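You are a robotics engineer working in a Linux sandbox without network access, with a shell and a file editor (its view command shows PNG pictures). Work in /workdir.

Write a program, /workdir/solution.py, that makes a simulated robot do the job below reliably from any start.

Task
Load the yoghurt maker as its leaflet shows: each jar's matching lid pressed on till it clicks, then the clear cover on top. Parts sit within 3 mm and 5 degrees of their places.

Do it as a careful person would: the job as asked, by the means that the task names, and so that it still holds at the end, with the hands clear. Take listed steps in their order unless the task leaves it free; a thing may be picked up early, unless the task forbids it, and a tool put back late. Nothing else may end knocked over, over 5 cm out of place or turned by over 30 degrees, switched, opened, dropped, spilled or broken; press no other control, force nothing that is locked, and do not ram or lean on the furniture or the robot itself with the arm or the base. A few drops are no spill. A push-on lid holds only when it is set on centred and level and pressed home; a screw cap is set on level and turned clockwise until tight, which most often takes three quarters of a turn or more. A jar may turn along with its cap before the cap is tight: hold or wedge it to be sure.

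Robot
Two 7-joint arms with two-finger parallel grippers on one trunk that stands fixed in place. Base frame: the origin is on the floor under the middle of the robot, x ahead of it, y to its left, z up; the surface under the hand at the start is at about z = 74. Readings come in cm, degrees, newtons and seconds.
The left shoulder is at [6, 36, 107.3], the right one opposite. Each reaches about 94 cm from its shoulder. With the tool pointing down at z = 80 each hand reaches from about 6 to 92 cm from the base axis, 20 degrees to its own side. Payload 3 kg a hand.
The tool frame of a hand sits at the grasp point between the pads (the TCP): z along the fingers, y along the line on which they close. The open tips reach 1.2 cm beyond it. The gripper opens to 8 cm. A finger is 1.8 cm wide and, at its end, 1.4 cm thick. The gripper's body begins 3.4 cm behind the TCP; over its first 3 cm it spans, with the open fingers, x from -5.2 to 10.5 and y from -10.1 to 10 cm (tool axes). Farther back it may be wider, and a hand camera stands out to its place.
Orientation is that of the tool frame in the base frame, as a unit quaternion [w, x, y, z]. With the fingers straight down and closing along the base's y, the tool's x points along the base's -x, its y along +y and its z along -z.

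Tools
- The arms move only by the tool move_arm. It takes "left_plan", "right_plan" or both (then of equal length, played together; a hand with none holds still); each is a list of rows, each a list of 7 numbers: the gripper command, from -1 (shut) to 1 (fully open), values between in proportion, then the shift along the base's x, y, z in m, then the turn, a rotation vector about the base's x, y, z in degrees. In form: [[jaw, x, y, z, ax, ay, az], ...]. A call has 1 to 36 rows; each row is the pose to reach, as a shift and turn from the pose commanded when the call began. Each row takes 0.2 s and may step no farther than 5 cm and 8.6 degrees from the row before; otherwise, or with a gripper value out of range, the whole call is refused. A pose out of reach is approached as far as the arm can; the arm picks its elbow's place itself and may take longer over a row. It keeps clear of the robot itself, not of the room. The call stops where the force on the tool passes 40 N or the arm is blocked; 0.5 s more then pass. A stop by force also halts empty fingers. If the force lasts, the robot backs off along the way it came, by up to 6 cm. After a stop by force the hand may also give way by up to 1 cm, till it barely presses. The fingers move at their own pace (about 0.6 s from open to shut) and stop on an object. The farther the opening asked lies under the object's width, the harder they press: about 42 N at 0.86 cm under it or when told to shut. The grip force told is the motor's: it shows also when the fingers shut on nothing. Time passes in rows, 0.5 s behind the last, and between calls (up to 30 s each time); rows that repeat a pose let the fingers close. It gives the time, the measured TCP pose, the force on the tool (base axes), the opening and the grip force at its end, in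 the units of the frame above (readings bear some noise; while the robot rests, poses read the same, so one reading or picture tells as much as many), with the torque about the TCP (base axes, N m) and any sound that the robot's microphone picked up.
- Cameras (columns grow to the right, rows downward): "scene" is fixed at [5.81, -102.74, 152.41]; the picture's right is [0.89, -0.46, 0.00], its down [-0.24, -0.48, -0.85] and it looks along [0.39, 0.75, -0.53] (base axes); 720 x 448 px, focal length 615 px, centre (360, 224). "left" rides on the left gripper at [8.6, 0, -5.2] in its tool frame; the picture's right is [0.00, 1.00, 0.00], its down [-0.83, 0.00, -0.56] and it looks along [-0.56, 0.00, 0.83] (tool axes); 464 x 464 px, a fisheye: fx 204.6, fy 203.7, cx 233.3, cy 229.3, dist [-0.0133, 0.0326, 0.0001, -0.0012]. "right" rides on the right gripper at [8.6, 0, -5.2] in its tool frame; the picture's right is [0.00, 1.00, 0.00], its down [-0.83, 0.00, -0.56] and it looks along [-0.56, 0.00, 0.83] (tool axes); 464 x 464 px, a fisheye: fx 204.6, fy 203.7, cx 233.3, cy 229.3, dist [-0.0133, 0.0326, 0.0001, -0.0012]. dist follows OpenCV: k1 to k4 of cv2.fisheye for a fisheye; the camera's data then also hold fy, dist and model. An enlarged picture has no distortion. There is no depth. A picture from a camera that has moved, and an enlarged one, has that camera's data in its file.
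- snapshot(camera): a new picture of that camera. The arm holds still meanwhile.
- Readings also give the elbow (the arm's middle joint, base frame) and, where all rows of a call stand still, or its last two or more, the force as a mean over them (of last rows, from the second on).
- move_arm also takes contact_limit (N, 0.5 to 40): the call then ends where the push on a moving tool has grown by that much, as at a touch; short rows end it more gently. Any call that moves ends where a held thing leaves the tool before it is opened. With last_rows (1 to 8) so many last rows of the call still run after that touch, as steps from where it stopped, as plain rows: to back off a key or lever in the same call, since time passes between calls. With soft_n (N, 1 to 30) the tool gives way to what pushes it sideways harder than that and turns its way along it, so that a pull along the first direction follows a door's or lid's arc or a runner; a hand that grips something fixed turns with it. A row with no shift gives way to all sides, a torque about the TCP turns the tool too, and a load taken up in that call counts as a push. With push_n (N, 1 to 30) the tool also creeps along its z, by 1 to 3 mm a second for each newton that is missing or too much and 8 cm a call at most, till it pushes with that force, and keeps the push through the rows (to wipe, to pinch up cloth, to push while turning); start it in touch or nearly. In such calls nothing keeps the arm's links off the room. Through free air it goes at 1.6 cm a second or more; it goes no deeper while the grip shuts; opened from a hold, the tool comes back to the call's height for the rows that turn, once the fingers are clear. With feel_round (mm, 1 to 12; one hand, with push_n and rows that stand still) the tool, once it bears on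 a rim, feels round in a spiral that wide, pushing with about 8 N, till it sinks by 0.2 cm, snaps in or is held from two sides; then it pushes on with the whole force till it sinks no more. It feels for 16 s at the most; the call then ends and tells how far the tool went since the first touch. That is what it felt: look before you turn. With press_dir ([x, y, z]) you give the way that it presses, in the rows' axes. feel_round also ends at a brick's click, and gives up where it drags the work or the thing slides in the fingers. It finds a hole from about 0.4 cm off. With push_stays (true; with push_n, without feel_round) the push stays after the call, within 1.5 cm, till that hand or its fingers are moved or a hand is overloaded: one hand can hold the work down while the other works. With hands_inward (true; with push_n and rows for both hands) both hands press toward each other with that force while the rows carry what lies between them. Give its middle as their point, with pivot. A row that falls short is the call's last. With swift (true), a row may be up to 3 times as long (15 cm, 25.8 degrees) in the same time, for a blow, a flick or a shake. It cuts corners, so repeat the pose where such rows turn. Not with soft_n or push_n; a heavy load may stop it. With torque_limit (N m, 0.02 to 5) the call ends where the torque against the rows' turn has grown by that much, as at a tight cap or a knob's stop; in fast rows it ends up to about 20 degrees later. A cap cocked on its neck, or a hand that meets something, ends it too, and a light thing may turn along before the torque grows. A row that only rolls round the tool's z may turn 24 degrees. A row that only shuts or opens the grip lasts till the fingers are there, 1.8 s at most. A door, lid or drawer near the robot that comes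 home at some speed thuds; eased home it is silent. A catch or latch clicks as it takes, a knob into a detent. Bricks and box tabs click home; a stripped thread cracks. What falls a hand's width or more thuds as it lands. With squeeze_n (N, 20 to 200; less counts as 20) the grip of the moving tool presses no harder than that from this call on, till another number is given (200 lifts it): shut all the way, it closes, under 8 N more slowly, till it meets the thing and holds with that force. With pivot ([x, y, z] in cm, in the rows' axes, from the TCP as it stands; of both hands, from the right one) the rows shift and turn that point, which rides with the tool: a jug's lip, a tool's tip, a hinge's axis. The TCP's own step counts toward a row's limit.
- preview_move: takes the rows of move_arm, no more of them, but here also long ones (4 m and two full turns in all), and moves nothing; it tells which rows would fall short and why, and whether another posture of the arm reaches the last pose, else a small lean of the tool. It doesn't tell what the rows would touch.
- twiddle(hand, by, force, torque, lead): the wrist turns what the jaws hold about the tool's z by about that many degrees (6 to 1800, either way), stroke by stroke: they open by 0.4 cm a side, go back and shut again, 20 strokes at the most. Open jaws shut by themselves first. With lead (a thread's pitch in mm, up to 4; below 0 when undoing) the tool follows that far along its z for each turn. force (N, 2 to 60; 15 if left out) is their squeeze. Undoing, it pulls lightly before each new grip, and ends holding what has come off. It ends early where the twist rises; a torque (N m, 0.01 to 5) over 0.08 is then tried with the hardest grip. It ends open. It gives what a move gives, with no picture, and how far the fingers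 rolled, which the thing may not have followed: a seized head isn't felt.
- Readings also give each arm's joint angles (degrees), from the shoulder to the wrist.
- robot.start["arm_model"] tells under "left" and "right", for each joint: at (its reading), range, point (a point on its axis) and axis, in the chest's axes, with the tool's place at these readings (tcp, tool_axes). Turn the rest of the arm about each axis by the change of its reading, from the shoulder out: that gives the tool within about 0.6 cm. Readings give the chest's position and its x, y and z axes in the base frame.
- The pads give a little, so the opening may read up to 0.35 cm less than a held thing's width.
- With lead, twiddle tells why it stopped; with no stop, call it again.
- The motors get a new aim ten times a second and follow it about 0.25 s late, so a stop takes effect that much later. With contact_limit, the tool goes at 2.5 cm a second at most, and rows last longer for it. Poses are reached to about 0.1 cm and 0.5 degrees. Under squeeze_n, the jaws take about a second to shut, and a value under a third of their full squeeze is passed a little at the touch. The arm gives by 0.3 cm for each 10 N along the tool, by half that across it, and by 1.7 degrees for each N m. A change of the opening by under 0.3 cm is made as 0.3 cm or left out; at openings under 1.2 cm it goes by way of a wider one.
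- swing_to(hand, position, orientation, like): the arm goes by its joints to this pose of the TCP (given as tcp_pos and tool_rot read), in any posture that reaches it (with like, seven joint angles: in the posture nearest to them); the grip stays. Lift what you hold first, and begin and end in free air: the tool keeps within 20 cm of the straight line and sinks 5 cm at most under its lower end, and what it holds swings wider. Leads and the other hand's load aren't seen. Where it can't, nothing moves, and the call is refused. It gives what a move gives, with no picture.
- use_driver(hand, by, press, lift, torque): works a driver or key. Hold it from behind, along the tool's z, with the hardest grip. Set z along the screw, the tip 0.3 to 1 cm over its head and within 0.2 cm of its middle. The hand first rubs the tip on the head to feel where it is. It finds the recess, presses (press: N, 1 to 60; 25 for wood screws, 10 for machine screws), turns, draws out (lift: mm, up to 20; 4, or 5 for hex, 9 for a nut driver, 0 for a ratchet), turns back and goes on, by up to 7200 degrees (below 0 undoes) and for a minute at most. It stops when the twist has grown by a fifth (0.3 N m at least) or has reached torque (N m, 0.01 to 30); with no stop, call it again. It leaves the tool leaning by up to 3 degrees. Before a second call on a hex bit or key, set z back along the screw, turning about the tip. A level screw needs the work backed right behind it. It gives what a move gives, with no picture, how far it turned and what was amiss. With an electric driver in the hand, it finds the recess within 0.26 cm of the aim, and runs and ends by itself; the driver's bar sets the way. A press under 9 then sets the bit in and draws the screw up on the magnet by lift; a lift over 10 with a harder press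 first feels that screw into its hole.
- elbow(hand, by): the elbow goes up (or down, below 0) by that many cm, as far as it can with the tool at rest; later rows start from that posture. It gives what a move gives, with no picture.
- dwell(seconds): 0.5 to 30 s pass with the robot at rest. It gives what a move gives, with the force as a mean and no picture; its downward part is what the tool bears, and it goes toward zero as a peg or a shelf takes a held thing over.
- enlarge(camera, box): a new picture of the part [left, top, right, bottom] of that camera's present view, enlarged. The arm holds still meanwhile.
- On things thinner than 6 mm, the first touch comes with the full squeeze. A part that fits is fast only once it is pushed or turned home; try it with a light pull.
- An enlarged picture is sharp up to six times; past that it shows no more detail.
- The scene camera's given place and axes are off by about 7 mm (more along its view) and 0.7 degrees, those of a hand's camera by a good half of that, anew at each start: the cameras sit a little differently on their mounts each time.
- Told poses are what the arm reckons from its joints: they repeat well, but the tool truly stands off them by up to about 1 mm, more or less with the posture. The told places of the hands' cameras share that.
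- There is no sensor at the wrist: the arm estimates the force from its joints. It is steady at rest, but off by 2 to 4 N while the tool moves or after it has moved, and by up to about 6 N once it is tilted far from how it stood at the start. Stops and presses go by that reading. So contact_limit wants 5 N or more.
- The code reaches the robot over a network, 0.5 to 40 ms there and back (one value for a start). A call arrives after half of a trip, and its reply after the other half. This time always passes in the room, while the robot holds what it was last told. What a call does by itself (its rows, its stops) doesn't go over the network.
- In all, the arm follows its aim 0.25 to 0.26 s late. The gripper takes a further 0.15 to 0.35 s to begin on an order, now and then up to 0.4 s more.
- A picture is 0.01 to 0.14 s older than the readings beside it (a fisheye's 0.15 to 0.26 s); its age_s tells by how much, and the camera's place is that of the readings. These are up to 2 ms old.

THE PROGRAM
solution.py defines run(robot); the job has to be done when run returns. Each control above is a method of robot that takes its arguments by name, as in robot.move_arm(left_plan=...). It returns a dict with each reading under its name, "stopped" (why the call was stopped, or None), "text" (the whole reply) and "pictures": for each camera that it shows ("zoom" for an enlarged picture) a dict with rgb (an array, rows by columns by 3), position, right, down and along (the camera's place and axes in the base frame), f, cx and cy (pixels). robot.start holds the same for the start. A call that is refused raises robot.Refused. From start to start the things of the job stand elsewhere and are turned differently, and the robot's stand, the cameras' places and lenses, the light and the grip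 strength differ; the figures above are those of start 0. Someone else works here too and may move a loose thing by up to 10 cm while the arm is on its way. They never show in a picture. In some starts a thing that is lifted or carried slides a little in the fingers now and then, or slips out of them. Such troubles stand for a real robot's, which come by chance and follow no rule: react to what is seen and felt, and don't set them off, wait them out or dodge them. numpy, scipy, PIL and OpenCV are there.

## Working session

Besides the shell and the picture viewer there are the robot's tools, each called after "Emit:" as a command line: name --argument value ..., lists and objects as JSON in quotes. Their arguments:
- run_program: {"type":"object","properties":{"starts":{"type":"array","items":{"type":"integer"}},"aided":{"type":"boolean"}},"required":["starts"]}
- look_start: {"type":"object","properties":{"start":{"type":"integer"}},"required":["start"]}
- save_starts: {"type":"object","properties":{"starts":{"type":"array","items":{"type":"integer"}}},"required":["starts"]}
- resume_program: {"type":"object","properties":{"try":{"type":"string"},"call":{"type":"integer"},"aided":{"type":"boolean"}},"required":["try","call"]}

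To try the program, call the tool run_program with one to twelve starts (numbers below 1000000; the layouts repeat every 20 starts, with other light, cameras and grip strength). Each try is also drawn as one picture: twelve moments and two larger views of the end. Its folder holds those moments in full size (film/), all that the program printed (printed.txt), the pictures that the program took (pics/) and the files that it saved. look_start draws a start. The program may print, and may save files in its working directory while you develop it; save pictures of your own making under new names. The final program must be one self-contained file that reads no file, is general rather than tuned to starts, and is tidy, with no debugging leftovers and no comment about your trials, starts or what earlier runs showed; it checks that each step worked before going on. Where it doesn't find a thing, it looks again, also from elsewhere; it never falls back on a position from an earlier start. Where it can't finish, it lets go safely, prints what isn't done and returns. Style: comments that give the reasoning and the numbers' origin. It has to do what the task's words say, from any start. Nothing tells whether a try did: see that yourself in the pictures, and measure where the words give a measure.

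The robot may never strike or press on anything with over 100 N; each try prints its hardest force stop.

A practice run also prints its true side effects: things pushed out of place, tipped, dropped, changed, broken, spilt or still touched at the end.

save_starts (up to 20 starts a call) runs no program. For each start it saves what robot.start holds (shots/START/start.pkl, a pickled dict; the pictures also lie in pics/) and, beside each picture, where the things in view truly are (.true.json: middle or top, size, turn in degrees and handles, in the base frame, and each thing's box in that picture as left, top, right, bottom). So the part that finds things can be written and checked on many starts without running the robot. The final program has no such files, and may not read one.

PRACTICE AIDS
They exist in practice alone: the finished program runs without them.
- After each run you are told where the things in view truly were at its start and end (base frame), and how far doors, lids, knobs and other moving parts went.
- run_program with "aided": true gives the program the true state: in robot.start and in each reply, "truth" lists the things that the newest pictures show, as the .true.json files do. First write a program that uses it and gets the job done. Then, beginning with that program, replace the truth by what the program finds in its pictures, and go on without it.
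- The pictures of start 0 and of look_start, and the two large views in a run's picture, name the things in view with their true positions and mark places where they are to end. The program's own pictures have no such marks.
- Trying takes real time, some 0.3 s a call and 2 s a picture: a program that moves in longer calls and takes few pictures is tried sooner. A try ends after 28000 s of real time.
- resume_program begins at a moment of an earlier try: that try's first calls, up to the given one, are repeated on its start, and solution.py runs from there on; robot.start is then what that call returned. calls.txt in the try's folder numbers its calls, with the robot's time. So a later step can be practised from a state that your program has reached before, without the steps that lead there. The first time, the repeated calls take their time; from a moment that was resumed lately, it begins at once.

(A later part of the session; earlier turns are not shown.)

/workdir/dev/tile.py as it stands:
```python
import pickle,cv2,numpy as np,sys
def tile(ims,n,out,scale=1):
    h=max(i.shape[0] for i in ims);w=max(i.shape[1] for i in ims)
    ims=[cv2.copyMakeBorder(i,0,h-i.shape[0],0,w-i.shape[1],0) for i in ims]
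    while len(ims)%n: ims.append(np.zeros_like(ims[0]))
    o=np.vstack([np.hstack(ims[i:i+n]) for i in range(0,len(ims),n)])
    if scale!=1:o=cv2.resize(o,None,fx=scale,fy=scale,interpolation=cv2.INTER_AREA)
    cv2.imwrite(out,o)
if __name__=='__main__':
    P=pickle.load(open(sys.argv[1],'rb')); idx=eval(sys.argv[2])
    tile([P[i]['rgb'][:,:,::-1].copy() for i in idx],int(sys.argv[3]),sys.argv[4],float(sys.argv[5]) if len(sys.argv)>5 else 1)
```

View /workdir/dev/a.png

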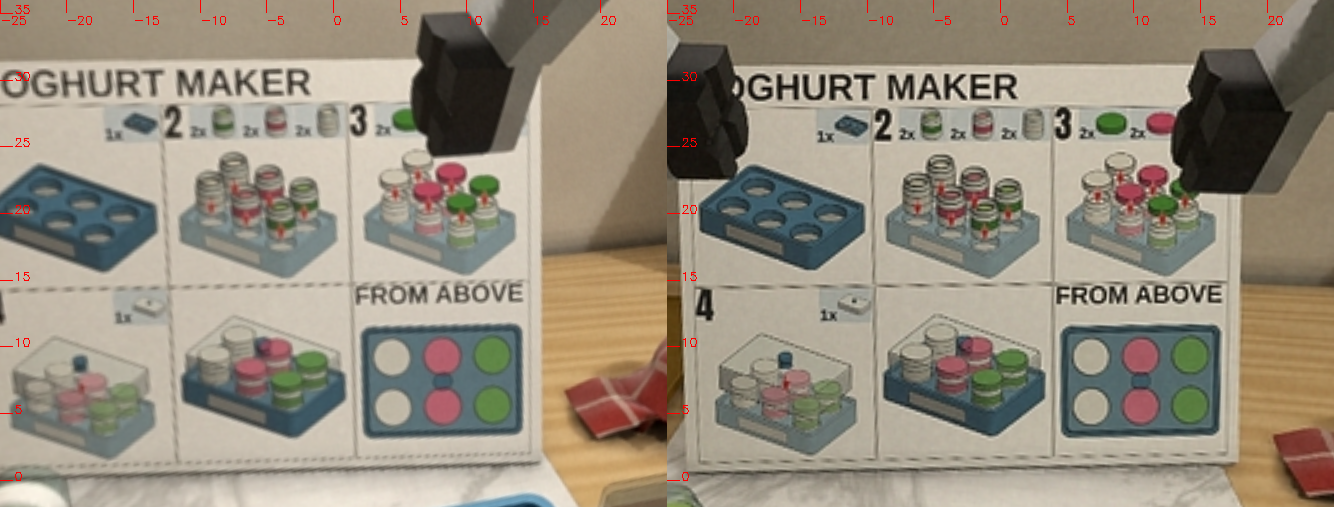

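```bash
cd /workdir && ls -la . src dev runs | head -120
```

```text
.:
total 44
drwxr-xr-x  8 agent agent 4096 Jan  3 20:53 .
drwxr-xr-x 22 root  root  4096 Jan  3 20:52 ..
drwxr-xr-x  2 agent agent 4096 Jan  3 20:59 dev
drwxr-xr-x  2 agent agent 4096 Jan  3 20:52 pics
drwxr-xr-x 15 agent agent 4096 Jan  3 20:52 runs
drwxr-xr-x 22 agent agent 4096 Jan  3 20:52 shots
-rw-r--r--  1 agent agent 4105 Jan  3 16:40 solution.py
drwxr-xr-x  2 agent agent 4096 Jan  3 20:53 src
drwxr-xr-x  3 agent agent 4096 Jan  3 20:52 start0

dev:
total 23728
drwxr-xr-x 2 agent agent    4096 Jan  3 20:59 .
drwxr-xr-x 8 agent agent    4096 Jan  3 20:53 ..
-rw-r--r-- 1 agent agent  915415 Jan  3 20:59 a.png
-rw-r--r-- 1 agent agent 1759821 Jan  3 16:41 b.png
-rw-r--r-- 1 agent agent    2560 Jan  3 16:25 base.py
-rw-r--r-- 1 agent agent    2575 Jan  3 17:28 cal.pkl
-rw-r--r-- 1 agent agent     340 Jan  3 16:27 cal4.pkl
-rw-r--r-- 1 agent agent     356 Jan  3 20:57 cal4b.pkl
-rw-r--r-- 1 agent agent    2897 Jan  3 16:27 fitmaker.py
-rw-r--r-- 1 agent agent 1697954 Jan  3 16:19 left_0.png
-rw-r--r-- 1 agent agent 1735112 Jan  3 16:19 left_12.png
-rw-r--r-- 1 agent agent  607752 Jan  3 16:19 left_18.png
-rw-r--r-- 1 agent agent 1747029 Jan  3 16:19 left_6.png
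-rw-r--r-- 1 agent agent    1677 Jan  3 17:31 lib.py
-rw-r--r-- 1 agent agent    1047 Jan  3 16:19 m.py
-rw-r--r-- 1 agent agent     896 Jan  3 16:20 m2.py
-rw-r--r-- 1 agent agent 1778377 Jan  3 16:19 right_0.png
-rw-r--r-- 1 agent agent 1809402 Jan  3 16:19 right_12.png
-rw-r--r-- 1 agent agent  630621 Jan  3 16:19 right_18.png
-rw-r--r-- 1 agent agent 1619507 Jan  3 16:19 right_6.png
-rw-r--r-- 1 agent agent 1984837 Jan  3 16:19 scene_0.png
-rw-r--r-- 1 agent agent 1953085 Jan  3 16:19 scene_12.png
-rw-r--r-- 1 agent agent 2006887 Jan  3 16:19 scene_16.png
-rw-r--r-- 1 agent agent 1927532 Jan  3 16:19 scene_4.png
-rw-r--r-- 1 agent agent 2024439 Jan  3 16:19 scene_8.png
-rw-r--r-- 1 agent agent    1277 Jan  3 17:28 t1.py
-rw-r--r-- 1 agent agent    1447 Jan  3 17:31 t2.py
-rw-r--r-- 1 agent agent    2240 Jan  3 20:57 t3.py
-rw-r--r-- 1 agent agent    2696 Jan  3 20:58 t4.py
-rw-r--r-- 1 agent agent    1670 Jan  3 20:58 t5.py
-rw-r--r-- 1 agent agent    2140 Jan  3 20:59 t6.py
-rw-r--r-- 1 agent agent     657 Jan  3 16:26 tile.py
-rw-r--r-- 1 agent agent    1083 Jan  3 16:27 vis.py

runs:
total 60
drwxr-xr-x 15 agent agent 4096 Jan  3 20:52 .
drwxr-xr-x  8 agent agent 4096 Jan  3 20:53 ..
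drwxr-xr-x  3 agent agent 4096 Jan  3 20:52 002_start3
drwxr-xr-x  2 agent agent 4096 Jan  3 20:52 003_start4
drwxr-xr-x  2 agent agent 4096 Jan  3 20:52 004_start16
drwxr-xr-x  2 agent agent 4096 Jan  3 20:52 005_start4
drwxr-xr-x  2 agent agent 4096 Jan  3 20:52 006_start4
drwxr-xr-x  2 agent agent 4096 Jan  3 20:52 007_start4
drwxr-xr-x  2 agent agent 4096 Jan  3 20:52 008_start4
drwxr-xr-x  2 agent agent 4096 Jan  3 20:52 009_start10
drwxr-xr-x  2 agent agent 4096 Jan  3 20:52 009_start12
drwxr-xr-x  2 agent agent 4096 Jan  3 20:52 009_start18
drwxr-xr-x  2 agent agent 4096 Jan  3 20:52 009_start2
drwxr-xr-x  2 agent agent 4096 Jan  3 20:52 009_start3
drwxr-xr-x  2 agent agent 4096 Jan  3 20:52 009_start7

src:
total 36
drwxr-xr-x 2 agent agent 4096 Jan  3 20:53 .
drwxr-xr-x 8 agent agent 4096 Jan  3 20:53 ..
-rw-r--r-- 1 agent agent 2898 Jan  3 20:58 10_head.py
-rw-r--r-- 1 agent agent 4644 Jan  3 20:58 20_view.py
-rw-r--r-- 1 agent agent 6975 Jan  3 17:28 30_maker.py
-rw-r--r-- 1 agent agent 5488 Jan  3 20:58 40_outline.py
```

```bash
cd /workdir && cat src/10_head.py src/20_view.py
```

```text
"""Load the yoghurt maker as its leaflet shows: jars, then lids, then the cover.

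Lengths are in cm, angles in degrees, forces in newtons, all in the base frame.
"""
from dataclasses import dataclass, replace

import cv2
import numpy as np
from scipy.optimize import least_squares
from scipy.spatial.transform import Rotation

UP = np.array([0.0, 0.0, 1.0])
HANDS = ("left", "right")
COLOURS = ("white", "pink", "green")

# Sizes of the parts, measured in close-ups from calibrated hand cameras.
TABLE_Z = 74.0                  # given with the task
BOARD = 1.2                     # thickness of the board that the parts stand on
MAKER_HALF = (12.0, 8.3)        # the label is on the maker's -y wall
MAKER_H = 4.7                   # top of the rim, which surrounds the cover
WELL_PITCH, WELL_R = 7.5, 2.69
WELL_FLOOR, WELL_LIP = 2.2, 3.85    # the lip is where the well's chamfer ends
RIM_BEVEL = 0.05
DECK = 4.2                      # the cover stands on this
JAR_R, JAR_H = 2.6, 6.2
LID_R, LID_H = 2.8, 1.3
LID_SEAT = 5.1                  # a clicked lid's lower edge over the jar's foot
COVER_HALF, COVER_H = (11.2, 7.5), 5.6
KNOB_R, KNOB_TOP = 1.4, 7.8

CAMERA = (8.6, 0.0, -5.2)       # a hand camera's place in the tool's frame, as given


# ---------------------------------------------------------------- geometry

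def unit(v):
    return v / np.maximum(np.linalg.norm(v, axis=-1, keepdims=True), 1e-9)


def turn(rotvec):
    return Rotation.from_rotvec(rotvec, degrees=True).as_matrix()


def about_z(angle):
    return turn(angle * UP)


def heading(v):
    return float(np.degrees(np.arctan2(v[1], v[0])))


def wrap(angle, period=360.0):
    return (angle + period / 2) % period - period / 2


def angle_between(a, b):
    return float(np.degrees(np.arccos(np.clip(unit(a) @ unit(b), -1, 1))))


def upright_to(axis):
    """The smallest rotation that takes the vertical to this axis."""
    side = np.cross(UP, axis)
    if np.linalg.norm(side) < 1e-6:
        side = np.array([1.0, 0.0, 0.0])
    return turn(unit(side) * angle_between(UP, axis))


def grid(*ranges):
    return np.stack(np.meshgrid(*ranges, indexing="ij"), -1).reshape(-1, len(ranges))


@dataclass(eq=False)
class Thing:
    """A part. Its frame has the origin in the middle of its underside and z upward."""
    kind: str                   # jar, lid, cover, maker or leaflet
    pos: np.ndarray
    rot: np.ndarray
    colour: str = ""
    score: float = 0.0          # how well its outline matched the pictures

    @property
    def axis(self):
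        return self.rot[:, 2]

    @property
    def lean(self):
        return angle_between(self.axis, UP)

    @property
    def name(self):
        return f"{self.colour} {self.kind}".strip()

    def at(self, local):
        return self.pos + np.asarray(local, float) @ self.rot.T

    def local(self, points):
        return (points - self.pos) @ self.rot


# ---------------------------------------------------------------- pictures

def lookup(image, uv):
    """Bilinear samples at any array of pixel places; zero outside the picture."""
    flat = np.ascontiguousarray(uv, np.float32).reshape(-1, 2)
    width = 1024                # cv2.remap takes no side longer than 32767
    padded = np.vstack([flat, np.zeros((-len(flat) % width + width, 2), np.float32)])
    out = cv2.remap(image, padded.reshape(-1, width, 2), None, cv2.INTER_LINEAR)
    return out.reshape(len(padded), -1)[:len(flat)].reshape(uv.shape[:-1] + image.shape[2:])


class View:
    """A picture and its camera.

    `mount` is the camera's error in its own axes (cm, then a rotation vector).
    All views of one camera share that array, so calibrating it mends them all.
    """

    def __init__(self, picture, mount, tool=None, gap=8.0):
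        self.pic, self.mount, self.tool, self.gap = picture, mount, tool, gap
        self.rgb = picture["rgb"].astype(np.float32)
        self.fisheye = picture.get("model") == "fisheye"
        self.told_axes = np.array([picture[k] for k in ("right", "down", "along")], float).T
        self._fields = {}

    def camera(self, mount=None):
        mount = self.mount if mount is None else mount
        return (np.asarray(self.pic["position"]) + self.told_axes @ mount[:3],
                self.told_axes @ turn(mount[3:]))

    @property
    def eye(self):
        return self.camera()[0]

    def project(self, points, mount=None):
        eye, axes = self.camera(mount)
        v = (points - eye.astype(points.dtype)) @ axes.astype(points.dtype)
        x, y, z = v[..., 0], v[..., 1], v[..., 2]
        if self.fisheye:
            r = np.sqrt(x * x + y * y) + 1e-6
            t = np.arctan2(r, z)
            k, t2 = [float(c) for c in self.pic["dist"]], t * t
            s = t * (1 + t2 * (k[0] + t2 * (k[1] + t2 * (k[2] + t2 * k[3])))) / r
        else:
            s = 1 / np.maximum(z, 1e-3)
        f = self.pic["f"]
        return np.stack([self.pic["cx"] + f * s * x,
                         self.pic["cy"] + self.pic.get("fy", f) * s * y], -1)

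    def sees(self, points, margin=3):
        """Which points are in the picture and not behind the hand itself."""
        uv = self.project(points)
        size = np.array(self.rgb.shape[1::-1])
        ok = (uv > margin).all(-1) & (uv < size - 1 - margin).all(-1)
        if self.fisheye:        # the lit circle ends at the picture's sides
            ok &= np.linalg.norm(uv - size / 2, axis=-1) < size[0] / 2 - 4 - margin
        if self.tool is not None:
            # Where the ray crosses the fingers' plane: are the body or a finger there?
            ray = (points - self.eye.astype(points.dtype)) @ self.tool.astype(points.dtype)
            scale = CAMERA[0] / np.maximum(-ray[..., 0], 1e-3)
            y, z = np.abs(ray[..., 1]) * scale - self.gap / 2, ray[..., 2] * scale + CAMERA[2]
            ok &= ~((scale < 1) & ((z < -2.4) | ((z < 1.8) & (y > -0.15) & (y < 2.6))))
        return ok

    def pixels_per_cm(self, point):
        return self.pic["f"] / np.linalg.norm(point - self.eye)

    def blueness(self):
        """Blue against red: 0.3 to 0.4 on the maker, about 0 on grey, less on wood.

        A ratio, so the hand's shadow doesn't change it."""
        if "blue" not in self._fields:
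            rgb = cv2.GaussianBlur(self.rgb, (0, 0), 0.8) + 4
            self._fields["blue"] = (rgb[..., 2] - rgb[..., 0]) / (rgb[..., 2] + rgb[..., 0])
        return self._fields["blue"]

    def edges(self, blur=0):
        """Edge field: strength (0 to 1) times (cos, sin) of twice the gradient's angle.

        Doubling the angle makes it blind to which side is the brighter one, and
        lets clutter that crosses an outline at random average out to zero."""
        if 0 not in self._fields:
            log = np.log(cv2.GaussianBlur(self.rgb, (0, 0), 0.7 if self.fisheye else 1.2) + 10)
            grey = log.mean(-1, keepdims=True)
            image = grey + 2.5 * (log - grey)       # shadows change grey, not hue
            gx, gy = (cv2.Sobel(image, cv2.CV_32F, i, 1 - i, scale=1 / 8) for i in (1, 0))
            field = np.stack([(gx * gx - gy * gy).mean(-1), 2 * (gx * gy).mean(-1)], -1)
            size = np.linalg.norm(field, axis=-1, keepdims=True) + 1e-9
            half = 0.04 if self.fisheye else 0.02   # a faint glass edge, per pixel
            self._fields[0] = field / size * np.sqrt(size) / (np.sqrt(size) + half)
        if blur not in self._fields:
            self._fields[blur] = cv2.GaussianBlur(self._fields[0], (0, 0), blur)
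        return self._fields[blur]
```

```bash
cd /workdir && cat src/30_maker.py src/40_outline.py && cat dev/lib.py dev/base.py
```

```text
# ---------------------------------------------------------------- the maker

WELLS = grid(np.array([-1, 0, 1]) * WELL_PITCH, np.array([-0.5, 0.5]) * WELL_PITCH)


def well_floor(maker, well):
    return maker.at([*WELLS[well], WELL_FLOOR])


def find_maker(views):
    """Match a blue slab with six holes to the pictures laid flat at the deck's height."""
    step, z = 0.5, TABLE_Z + BOARD + DECK
    xs, ys = np.arange(10, 110, step), np.arange(-75, 75, step)
    plane = grid(xs, ys, [z]).reshape(len(xs), len(ys), 3)
    blue = sum(np.clip((lookup(v.blueness(), v.project(plane)) - 0.08) / 0.12, 0, 1) * v.sees(plane)
               for v in views) / np.maximum(sum(1.0 * v.sees(plane) for v in views), 1)
    span = np.arange(-16, 16.1, step)
    best = (-1.0, None, None)
    for yaw in np.arange(-180, 0, 3.0):
        xy = grid(span, span) @ about_z(yaw)[:2, :2]
        shape = (np.abs(xy) < MAKER_HALF).all(1)
        shape &= np.linalg.norm(xy[:, None] - WELLS, axis=-1).min(1) > WELL_R - 0.4
        match = cv2.matchTemplate(blue.astype(np.float32), shape.reshape(len(span), -1).astype(np.float32),
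                                  cv2.TM_CCOEFF) / (shape.sum() * (1 - shape.mean()))
        i, j = np.unravel_index(match.argmax(), match.shape)
        if match[i, j] > best[0]:
            best = (float(match[i, j]), np.array([xs[i] + 16, ys[j] + 16, TABLE_Z + BOARD]), yaw)
    # A perfect match gives 1; the leaflet's drawings of the maker give under 0.2.
    return Thing("maker", best[1], about_z(best[2]), score=best[0]) if best[0] > 0.25 else None


def maker_outline(eye, open_wells):
    """Points where blue borders on something else as seen from `eye` (maker's frame),
    and the level direction toward the blue side at each."""
    points, inward = [], []
    a = np.linspace(0, 2 * np.pi, 40, endpoint=False)
    radial = np.stack([np.cos(a), np.sin(a), 0 * a], -1)
    # A well's metal floor shows where the floor's circle and the lip's circle overlap.
    for well in open_wells:
        for z, other in ((WELL_FLOOR, WELL_LIP), (WELL_LIP, WELL_FLOOR)):
            p = [*WELLS[well], z] + WELL_R * radial
            through = eye + (p - eye) * (other - eye[2]) / (z - eye[2])
            clear = np.linalg.norm(through[:, :2] - WELLS[well], axis=1) < WELL_R - 0.1
            points.append(p[clear])
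            inward.append(radial[clear])
    # The rim's outer edge counts where its wall is turned away from the camera.
    for k, sign in grid([0, 1], [-1, 1]):
        out = sign * np.eye(3)[k]
        if eye @ out < MAKER_HALF[k] - 0.5:
            along = np.arange(2 - MAKER_HALF[1 - k], MAKER_HALF[1 - k] - 1.9, 0.5)
            points.append(out * (MAKER_HALF[k] - RIM_BEVEL) + MAKER_H * UP + along[:, None] * np.eye(3)[1 - k])
            inward.append(np.tile(-out, (len(along), 1)))
    return np.vstack(points), np.vstack(inward)


def blue_edges(view, maker, open_wells, reach, hidden):
    """Search across the maker's outline, `reach` cm each way, for the step to blue."""
    local, inward = maker_outline(maker.local(view.eye), open_wells)
    world = maker.at(local)
    reach = max(2.0, reach * view.pixels_per_cm(maker.pos))
    keep = view.sees(world, margin=reach + 2) & ~hidden(view.eye, world)
    local, inward, world = local[keep], inward[keep], world[keep]
    uv = view.project(world)
    tangent = unit(view.project(maker.at(local + 0.01 * np.cross(inward, UP))) - uv)
    normal = tangent[:, ::-1] * [1, -1]
    normal *= np.sign(((view.project(maker.at(local + 0.01 * inward)) - uv) * normal).sum(1))[:, None]
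    steps = np.arange(-reach - 1, reach + 1.01, 0.25)
    rays = uv[:, None] + steps[:, None] * normal[:, None]
    blue = lookup(view.blueness(), rays)
    rise = blue[:, 8:] - blue[:, :-8]
    # The ratio's step lies toward the darker side, so take the colour's own
    # steepest change within 1.5 pixels of it.
    colour = lookup(view.rgb, rays)
    change = np.linalg.norm(colour[:, 8:] - colour[:, :-8], axis=-1)
    near = np.abs(np.arange(rise.shape[1]) - rise.argmax(1)[:, None]) <= 6
    found = uv + steps[4:-4][(change * near).argmax(1)][:, None] * normal
    strong = rise.max(1) > 0.04
    return local[strong], found[strong], normal[strong], len(local)


def fit_maker(maker, views, open_wells=range(6), mounts=(), hidden=None, reaches=(0.8, 0.4, 0.2, 0.12)):
    """Refine the maker's place and yaw. Given `mounts`, also solve for these camera
    errors and for the maker's height. The score is the share of the outline that fits."""
    hidden = hidden or (lambda eye, points: np.zeros(len(points), bool))
    start = maker

    def moved(x):
        return replace(start, pos=start.pos + x[:3] * [1, 1, bool(mounts)], rot=about_z(x[3]) @ start.rot)

    def mount_of(view, x):
        for i, mount in enumerate(mounts):
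            if mount is view.mount:
                return x[4 + 6 * i:10 + 6 * i]
        return view.mount

    def misfit(x):
        guess = moved(x)
        return np.concatenate([((v.project(guess.at(p), mount_of(v, x)) - uv) * n).sum(1)
                               / v.pixels_per_cm(start.pos) for v, (p, uv, n, _) in zip(views, seen)])

    def residual(x):
        # Edges scatter by 0.03 cm, but their errors go together within a picture,
        # so the priors (mounts: 0.4 cm and 0.4 degrees as told) are weighted up.
        e = misfit(x) / scale
        prior = [x[:2] / 2, [(moved(x).pos[2] - TABLE_Z - BOARD) / 0.02 * bool(mounts), x[2] / 2, x[3] / 5], x[4:] / 0.15]
        return np.concatenate([np.sign(e) * np.sqrt(np.log1p(e * e))] + prior)

    x = np.concatenate([np.zeros(4)] + list(mounts))
    for reach in reaches:
        scale = max(0.04, reach / 4)
        seen = [blue_edges(v, maker, open_wells, reach, hidden) for v in views]
        x = least_squares(residual, x, max_nfev=12).x
        maker = moved(x)
        for i, mount in enumerate(mounts):
            mount[:] = x[4 + 6 * i:10 + 6 * i]
    return replace(maker, score=(np.abs(misfit(x)) < 0.08).sum() / max(60, sum(s[3] for s in seen)))


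def face_label(maker, views):
    """Turn the maker's frame so that the pale label is on its -y wall; None if neither
    long wall was seen."""
    vote = 0.0
    for sign in (-1, 1):
        wall = maker.at(grid(np.arange(-4, 4.1), [sign * MAKER_HALF[1]], [1.8, 2.4, 3.0]))
        for view in views:
            facing = unit(view.eye - wall.mean(0)) @ (sign * maker.rot[:, 1])
            if facing > 0.15 and view.sees(wall).all():
                rim = maker.at(grid(np.arange(-4, 4.1), [sign * (MAKER_HALF[1] - 0.35)], [MAKER_H]))
                drop = np.median(lookup(view.blueness(), view.project(rim))) - np.median(
                    lookup(view.blueness(), view.project(wall)))
                vote += -sign * facing * np.clip(drop - 0.15, -0.15, 0.15)   # the label drops it by 0.3
    if abs(vote) < 0.02:
        return None
    return maker if vote > 0 else replace(maker, rot=about_z(180) @ maker.rot)


# ---------------------------------------------------------------- outlines of loose parts

# Edges of the round parts. Circles: radius, height, and the side (+1 above, -1 below)
# from which the whole circle shows; otherwise only its near arc does. Walls: radius
# and the heights between which their silhouette shows. Last comes each edge's weight.
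CIRCLES = {
    "jar": [(2.6, 1.98, 0, 1.0), (2.6, 3.8, 0, 1.0),            # the coloured band
            (2.36, 4.38, 1, 1.0), (2.36, 0.3, -1, 0.7),         # the yoghurt
            (2.6, 0.05, -1, 0.5), (2.35, 6.03, 1, 0.5)],        # the glass
    "lid": [(2.76, 1.27, 1, 1.0), (2.8, 0.05, -1, 1.0)],
    "cover": [(1.35, 7.8, 1, 1.0), (1.36, 5.55, 0, 1.0)],       # the knob
}
WALLS = {
    "jar": [(2.6, 1.98, 3.8, 1.5), (2.36, 0.3, 1.2, 1.0)],
    "lid": [(2.8, 0.0, 1.2, 1.0)],
    "cover": [(1.4, 6.8, 7.6, 1.0)],
}
MIDDLE = {"jar": JAR_H / 2, "lid": LID_H / 2, "cover": 7.1}     # the cover's is in its knob


def outline(kind, pos, rot, eye, spacing):
    """Edge points, tangents and weights (poses x points) of a part seen from `eye`."""
    axis, offset = rot[:, None, :, 2], (eye - pos)[:, None].astype(np.float32)
    height = (offset * axis).sum(-1)
    radial = offset - height[..., None] * axis
    away = np.linalg.norm(radial, axis=-1) + 1e-6
    front = unit(radial + 1e-4 * rot[:, None, :, 0])
    side = np.cross(axis, front)
    points, tangents, weights = [], [], []
    for radius, z, whole, weight in CIRCLES[kind]:
        a = np.linspace(0, 2 * np.pi, int(2 * np.pi * radius / spacing), endpoint=False, dtype=np.float32)[:, None]
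        points.append(z * axis + radius * (np.cos(a) * front + np.sin(a) * side))
        tangents.append(np.cos(a) * side - np.sin(a) * front)
        weights.append(weight * ((np.cos(a.T) * away > radius) | (whole * (height - z) > 0)))
    for radius, low, high, weight in WALLS[kind]:
        cos = np.minimum(radius / away, 1)[..., None]
        z = np.arange(low + spacing / 2, high, spacing, dtype=np.float32)[:, None]
        for sign in (-1, 1):
            points.append(z * axis + radius * (cos * front + sign * np.sqrt(1 - cos * cos) * side))
            tangents.append(0 * z + axis)
            weights.append(weight * (away > radius + 0 * z.T))
    if kind == "cover":
        # A wall seen from within shows its inner foot and its rounded top; from without, its outer foot.
        for k, sign in grid([0, 1], [-1, 1]).tolist():
            out, along = sign * rot[:, None, :, k], rot[:, None, :, 1 - k]
            within = (offset * out).sum(-1) < COVER_HALF[k]
            s = np.arange(1.5 - COVER_HALF[1 - k], COVER_HALF[1 - k] - 1.4, 2 * spacing, dtype=np.float32)[:, None]
            for inset, z, shows in ((0.23, 0.0, within), (0.28, 5.55, within), (0.0, 0.0, ~within)):
                points.append((COVER_HALF[k] - inset) * out + s * along + z * axis)
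                tangents.append(0 * s + along)
                weights.append(0.4 * shows + 0 * s.T)
    return pos[:, None] + np.concatenate(points, 1), np.concatenate(tangents, 1), np.concatenate(weights, 1)


def match(kind, pos, rot, views, blur=0.0, spacing=0.4):
    """For each pose the mean edge strength (up to 1) along the part's outline.

    `blur` (cm) widens the edges, for searching with coarse steps."""
    pos, rot = pos.astype(np.float32), rot.astype(np.float32)
    total, count, full = np.zeros((3, len(pos)))
    for view in views:
        points, tangents, weights = outline(kind, pos, rot, view.eye, spacing)
        full = np.maximum(full, weights.sum(1))
        weights = weights * view.sees(points)
        uv = view.project(points)
        du, dv = np.moveaxis(view.project(points + np.float32(0.05) * tangents) - uv, -1, 0)
        pixels = blur * view.pixels_per_cm(pos.mean(0))
        field = lookup(view.edges(2.0 ** round(np.log2(pixels)) if pixels > 0.7 else 0), uv)
        along = (field[..., 0] * (dv * dv - du * du) - field[..., 1] * 2 * du * dv) / (du * du + dv * dv + 1e-9)
        total += (weights * along).sum(1)
        count += weights.sum(1)
    return total / np.maximum(count, 0.8 * full + 1e-6)


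def refine(thing, views, shift, lean, frame=np.eye(3), rounds=10, tries=120):
    """Climb to the best matching pose near that of `thing` (cross-entropy search).

    `shift` (cm) and `lean` (degrees) give the doubt along and about the axes of `frame`;
    a zero holds that freedom fixed. The part turns about its middle."""
    rng = np.random.default_rng(0)
    doubt = np.concatenate([np.broadcast_to(shift, 3), np.broadcast_to(lean, 3)]).astype(float)
    middle = MIDDLE[thing.kind] * UP

    def poses(x):
        rot = turn(x[:, 3:] @ frame.T) @ thing.rot
        return thing.at(middle) + x[:, :3] @ frame.T - rot @ middle, rot

    mean, spread = np.zeros(6), np.diag(doubt)
    for _ in range(rounds):
        x = mean + rng.standard_normal((tries, len(spread))) @ spread
        width = np.sqrt((spread[:, :3] ** 2).sum(0).max())
        score = match(thing.kind, *poses(x), views, blur=0.4 * width)
        score -= 0.002 * ((x / np.maximum(doubt, 1e-6)) ** 2).sum(1)     # settles what the edges leave open
        best = x[np.argsort(-score)[:tries // 8]]
        spread = np.linalg.qr(np.vstack([(best - best.mean(0)) / np.sqrt(len(best)), 0.45 * spread]), mode="r")
        mean = best.mean(0)
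    pos, rot = poses(mean[None])
    return replace(thing, pos=pos[0], rot=rot[0], score=float(match(thing.kind, pos, rot, views)[0]))
import glob,pickle,time,sys
sys.path.insert(0,'/workdir/dev')
for _f in sorted(glob.glob('/workdir/src/*.py')): exec(compile(open(_f).read(),_f,'exec'))
from tile import tile
np.set_printoptions(precision=2,suppress=True,linewidth=170)
def load(run):
    P=pickle.load(open(run+'/pics.pkl','rb')); m={k:np.zeros(6) for k in('left','right','scene')}; V=[]
    for p in P:
        st=p['state']; d={h:np.linalg.norm(p['position']-st[h+'_tcp_pos']) for h in HANDS}; h=min(d,key=d.get)
        if d[h]>15: v=View(p,m['scene']); h='scene'
        else:
            q=st[h+'_tool_rot']; v=View(p,m[h],Rotation.from_quat([*q[1:],q[0]]).as_matrix()); v.tcp=np.array(st[h+'_tcp_pos'])
        v.hand=h; v.tag=p['tag']; V.append(v)
    return V,m
def dots(im,uv,col,s=1,r=12):
    for u in uv.reshape(-1,2):
        if np.all(np.abs(u)<5000): cv2.circle(im,(int(round((u[0]*s+(s-1)/2)*16)),int(round((u[1]*s+(s-1)/2)*16))),r,col,-1,cv2.LINE_AA,4)
def bgr(v,s=1,g=1): return cv2.resize(np.clip(v.rgb[:,:,::-1]*g,0,255).astype(np.uint8),None,fx=s,fy=s)
def load_cal(s):
    V,m=load(f'runs/009_start{s}'); c,p,r=pickle.load(open('dev/cal.pkl','rb'))[s]
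    for h in HANDS: m[h][:]=c[h]
    T={}
    for L in pickle.load(open(f'runs/009_start{s}/truth.pkl','rb')):
        for t in L:
            if 'centre' in t: T[(t['name'],tuple(t['centre']))]=t
    return V,Thing('maker',p,r),list(T.values())
def overlay(v,things,s=1,g=1.5,col=(0,0,255)):
    im=bgr(v,s,g)
    for t in things:
        p,_,w=(outline if 'outline' in globals() else round_outline)(t.kind,t.pos[None].astype(np.float32),t.rot[None].astype(np.float32),v.eye,0.3)
        dots(im,v.project(p[w>0]),col,s)
    return im
import numpy as np, cv2, pickle
from scipy.spatial.transform import Rotation as Rot
R0=np.diag([-1.,1,-1])
def ori(yaw,tilt=0,roll=0):
    return Rot.from_euler('ZYX',[yaw,-tilt,roll],degrees=True).as_matrix()@R0
class B:
    def __init__(s,robot):
        s.r=robot; s.last=robot.start; s.jaw={'left':1,'right':1}; s.pics=[]; s.truth=robot.start.get('truth')
    def call(s,name,**k):
        r=getattr(s.r,name)(**k)
        if 'left_tcp_pos' in r: s.last=r
        if r.get('truth'): s.truth=r['truth']
        return r
    def pose(s,h):
        q=s.last[h+'_tool_rot']
        return np.array(s.last[h+'_tcp_pos'],float),Rot.from_quat([*q[1:],q[0]]).as_matrix()
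    def go(s,h,p,R=None,jaw=None,step=4.0,hold=1,**k):
        if jaw is not None: s.jaw[h]=jaw
        p0,Rc=s.pose(h)
        if R is None: R=Rc
        d=np.array(p,float)-p0; rv=Rot.from_matrix(R@Rc.T).as_rotvec(degrees=True)
        n=int(max(1,np.ceil(np.linalg.norm(d)/step),np.ceil(np.linalg.norm(rv)/8)))
        rows=[[s.jaw[h],*(d*i/n/100),*(rv*i/n)] for i in range(1,n+1)]
        rows+=[rows[-1]]*hold
        r=s.call('move_arm',**{h+'_plan':[[float(x) for x in w] for w in rows]},**k)
        if r['stopped']: print('stopped',r['stopped'])
        return r
    def keep(s,r,tag):
        for c,p in r['pictures'].items():
            s.pics.append(dict(p,tag=tag,cam=c,state={k:v for k,v in s.last.items() if k not in('pictures','text','truth')}))
    def snap(s,c,tag=''):
        r=s.call('snapshot',camera=c); s.keep(r,tag); return r
    def zoom(s,c,box,tag=''):
        r=s.call('enlarge',camera=c,box=[int(x) for x in box]); s.keep(r,tag); return r
    def fish_px(s,h,P):
        p,R=s.pose(h); c=p+R@[8.6,0,-5.2]
        A=R@np.array([[0,1,0],[-.827,0,-.562],[-.562,0,.827]]).T
        v=A.T@(np.array(P)-c); th=np.arctan2(np.hypot(*v[:2]),v[2])
        th=th*(1-.0133*th**2+.0326*th**4)
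        return np.array([233.3,229.3])+204.3*th*v[:2]/np.hypot(*v[:2])
    def zoom_at(s,h,P,half,tag=''):
        u=s.fish_px(h,P)
        return s.zoom(h,[max(0,u[0]-half),max(0,u[1]-half),min(464,u[0]+half),min(464,u[1]+half)],tag)
    def scene_at(s,P,half,tag=''):
        c=s.r.start['pictures']['scene']; v=np.array(P)-c['position']
        u=np.array([c['cx'],c['cy']])+c['f']*np.array([v@c['right'],v@c['down']])/(v@c['along'])
        return s.zoom('scene',[max(0,u[0]-half*1.6),max(0,u[1]-half),min(720,u[0]+half*1.6),min(448,u[1]+half)],tag)
    def save(s): pickle.dump(s.pics,open('pics.pkl','wb'))
    def find(s,name): return [t for t in s.truth if t['name']==name]
```

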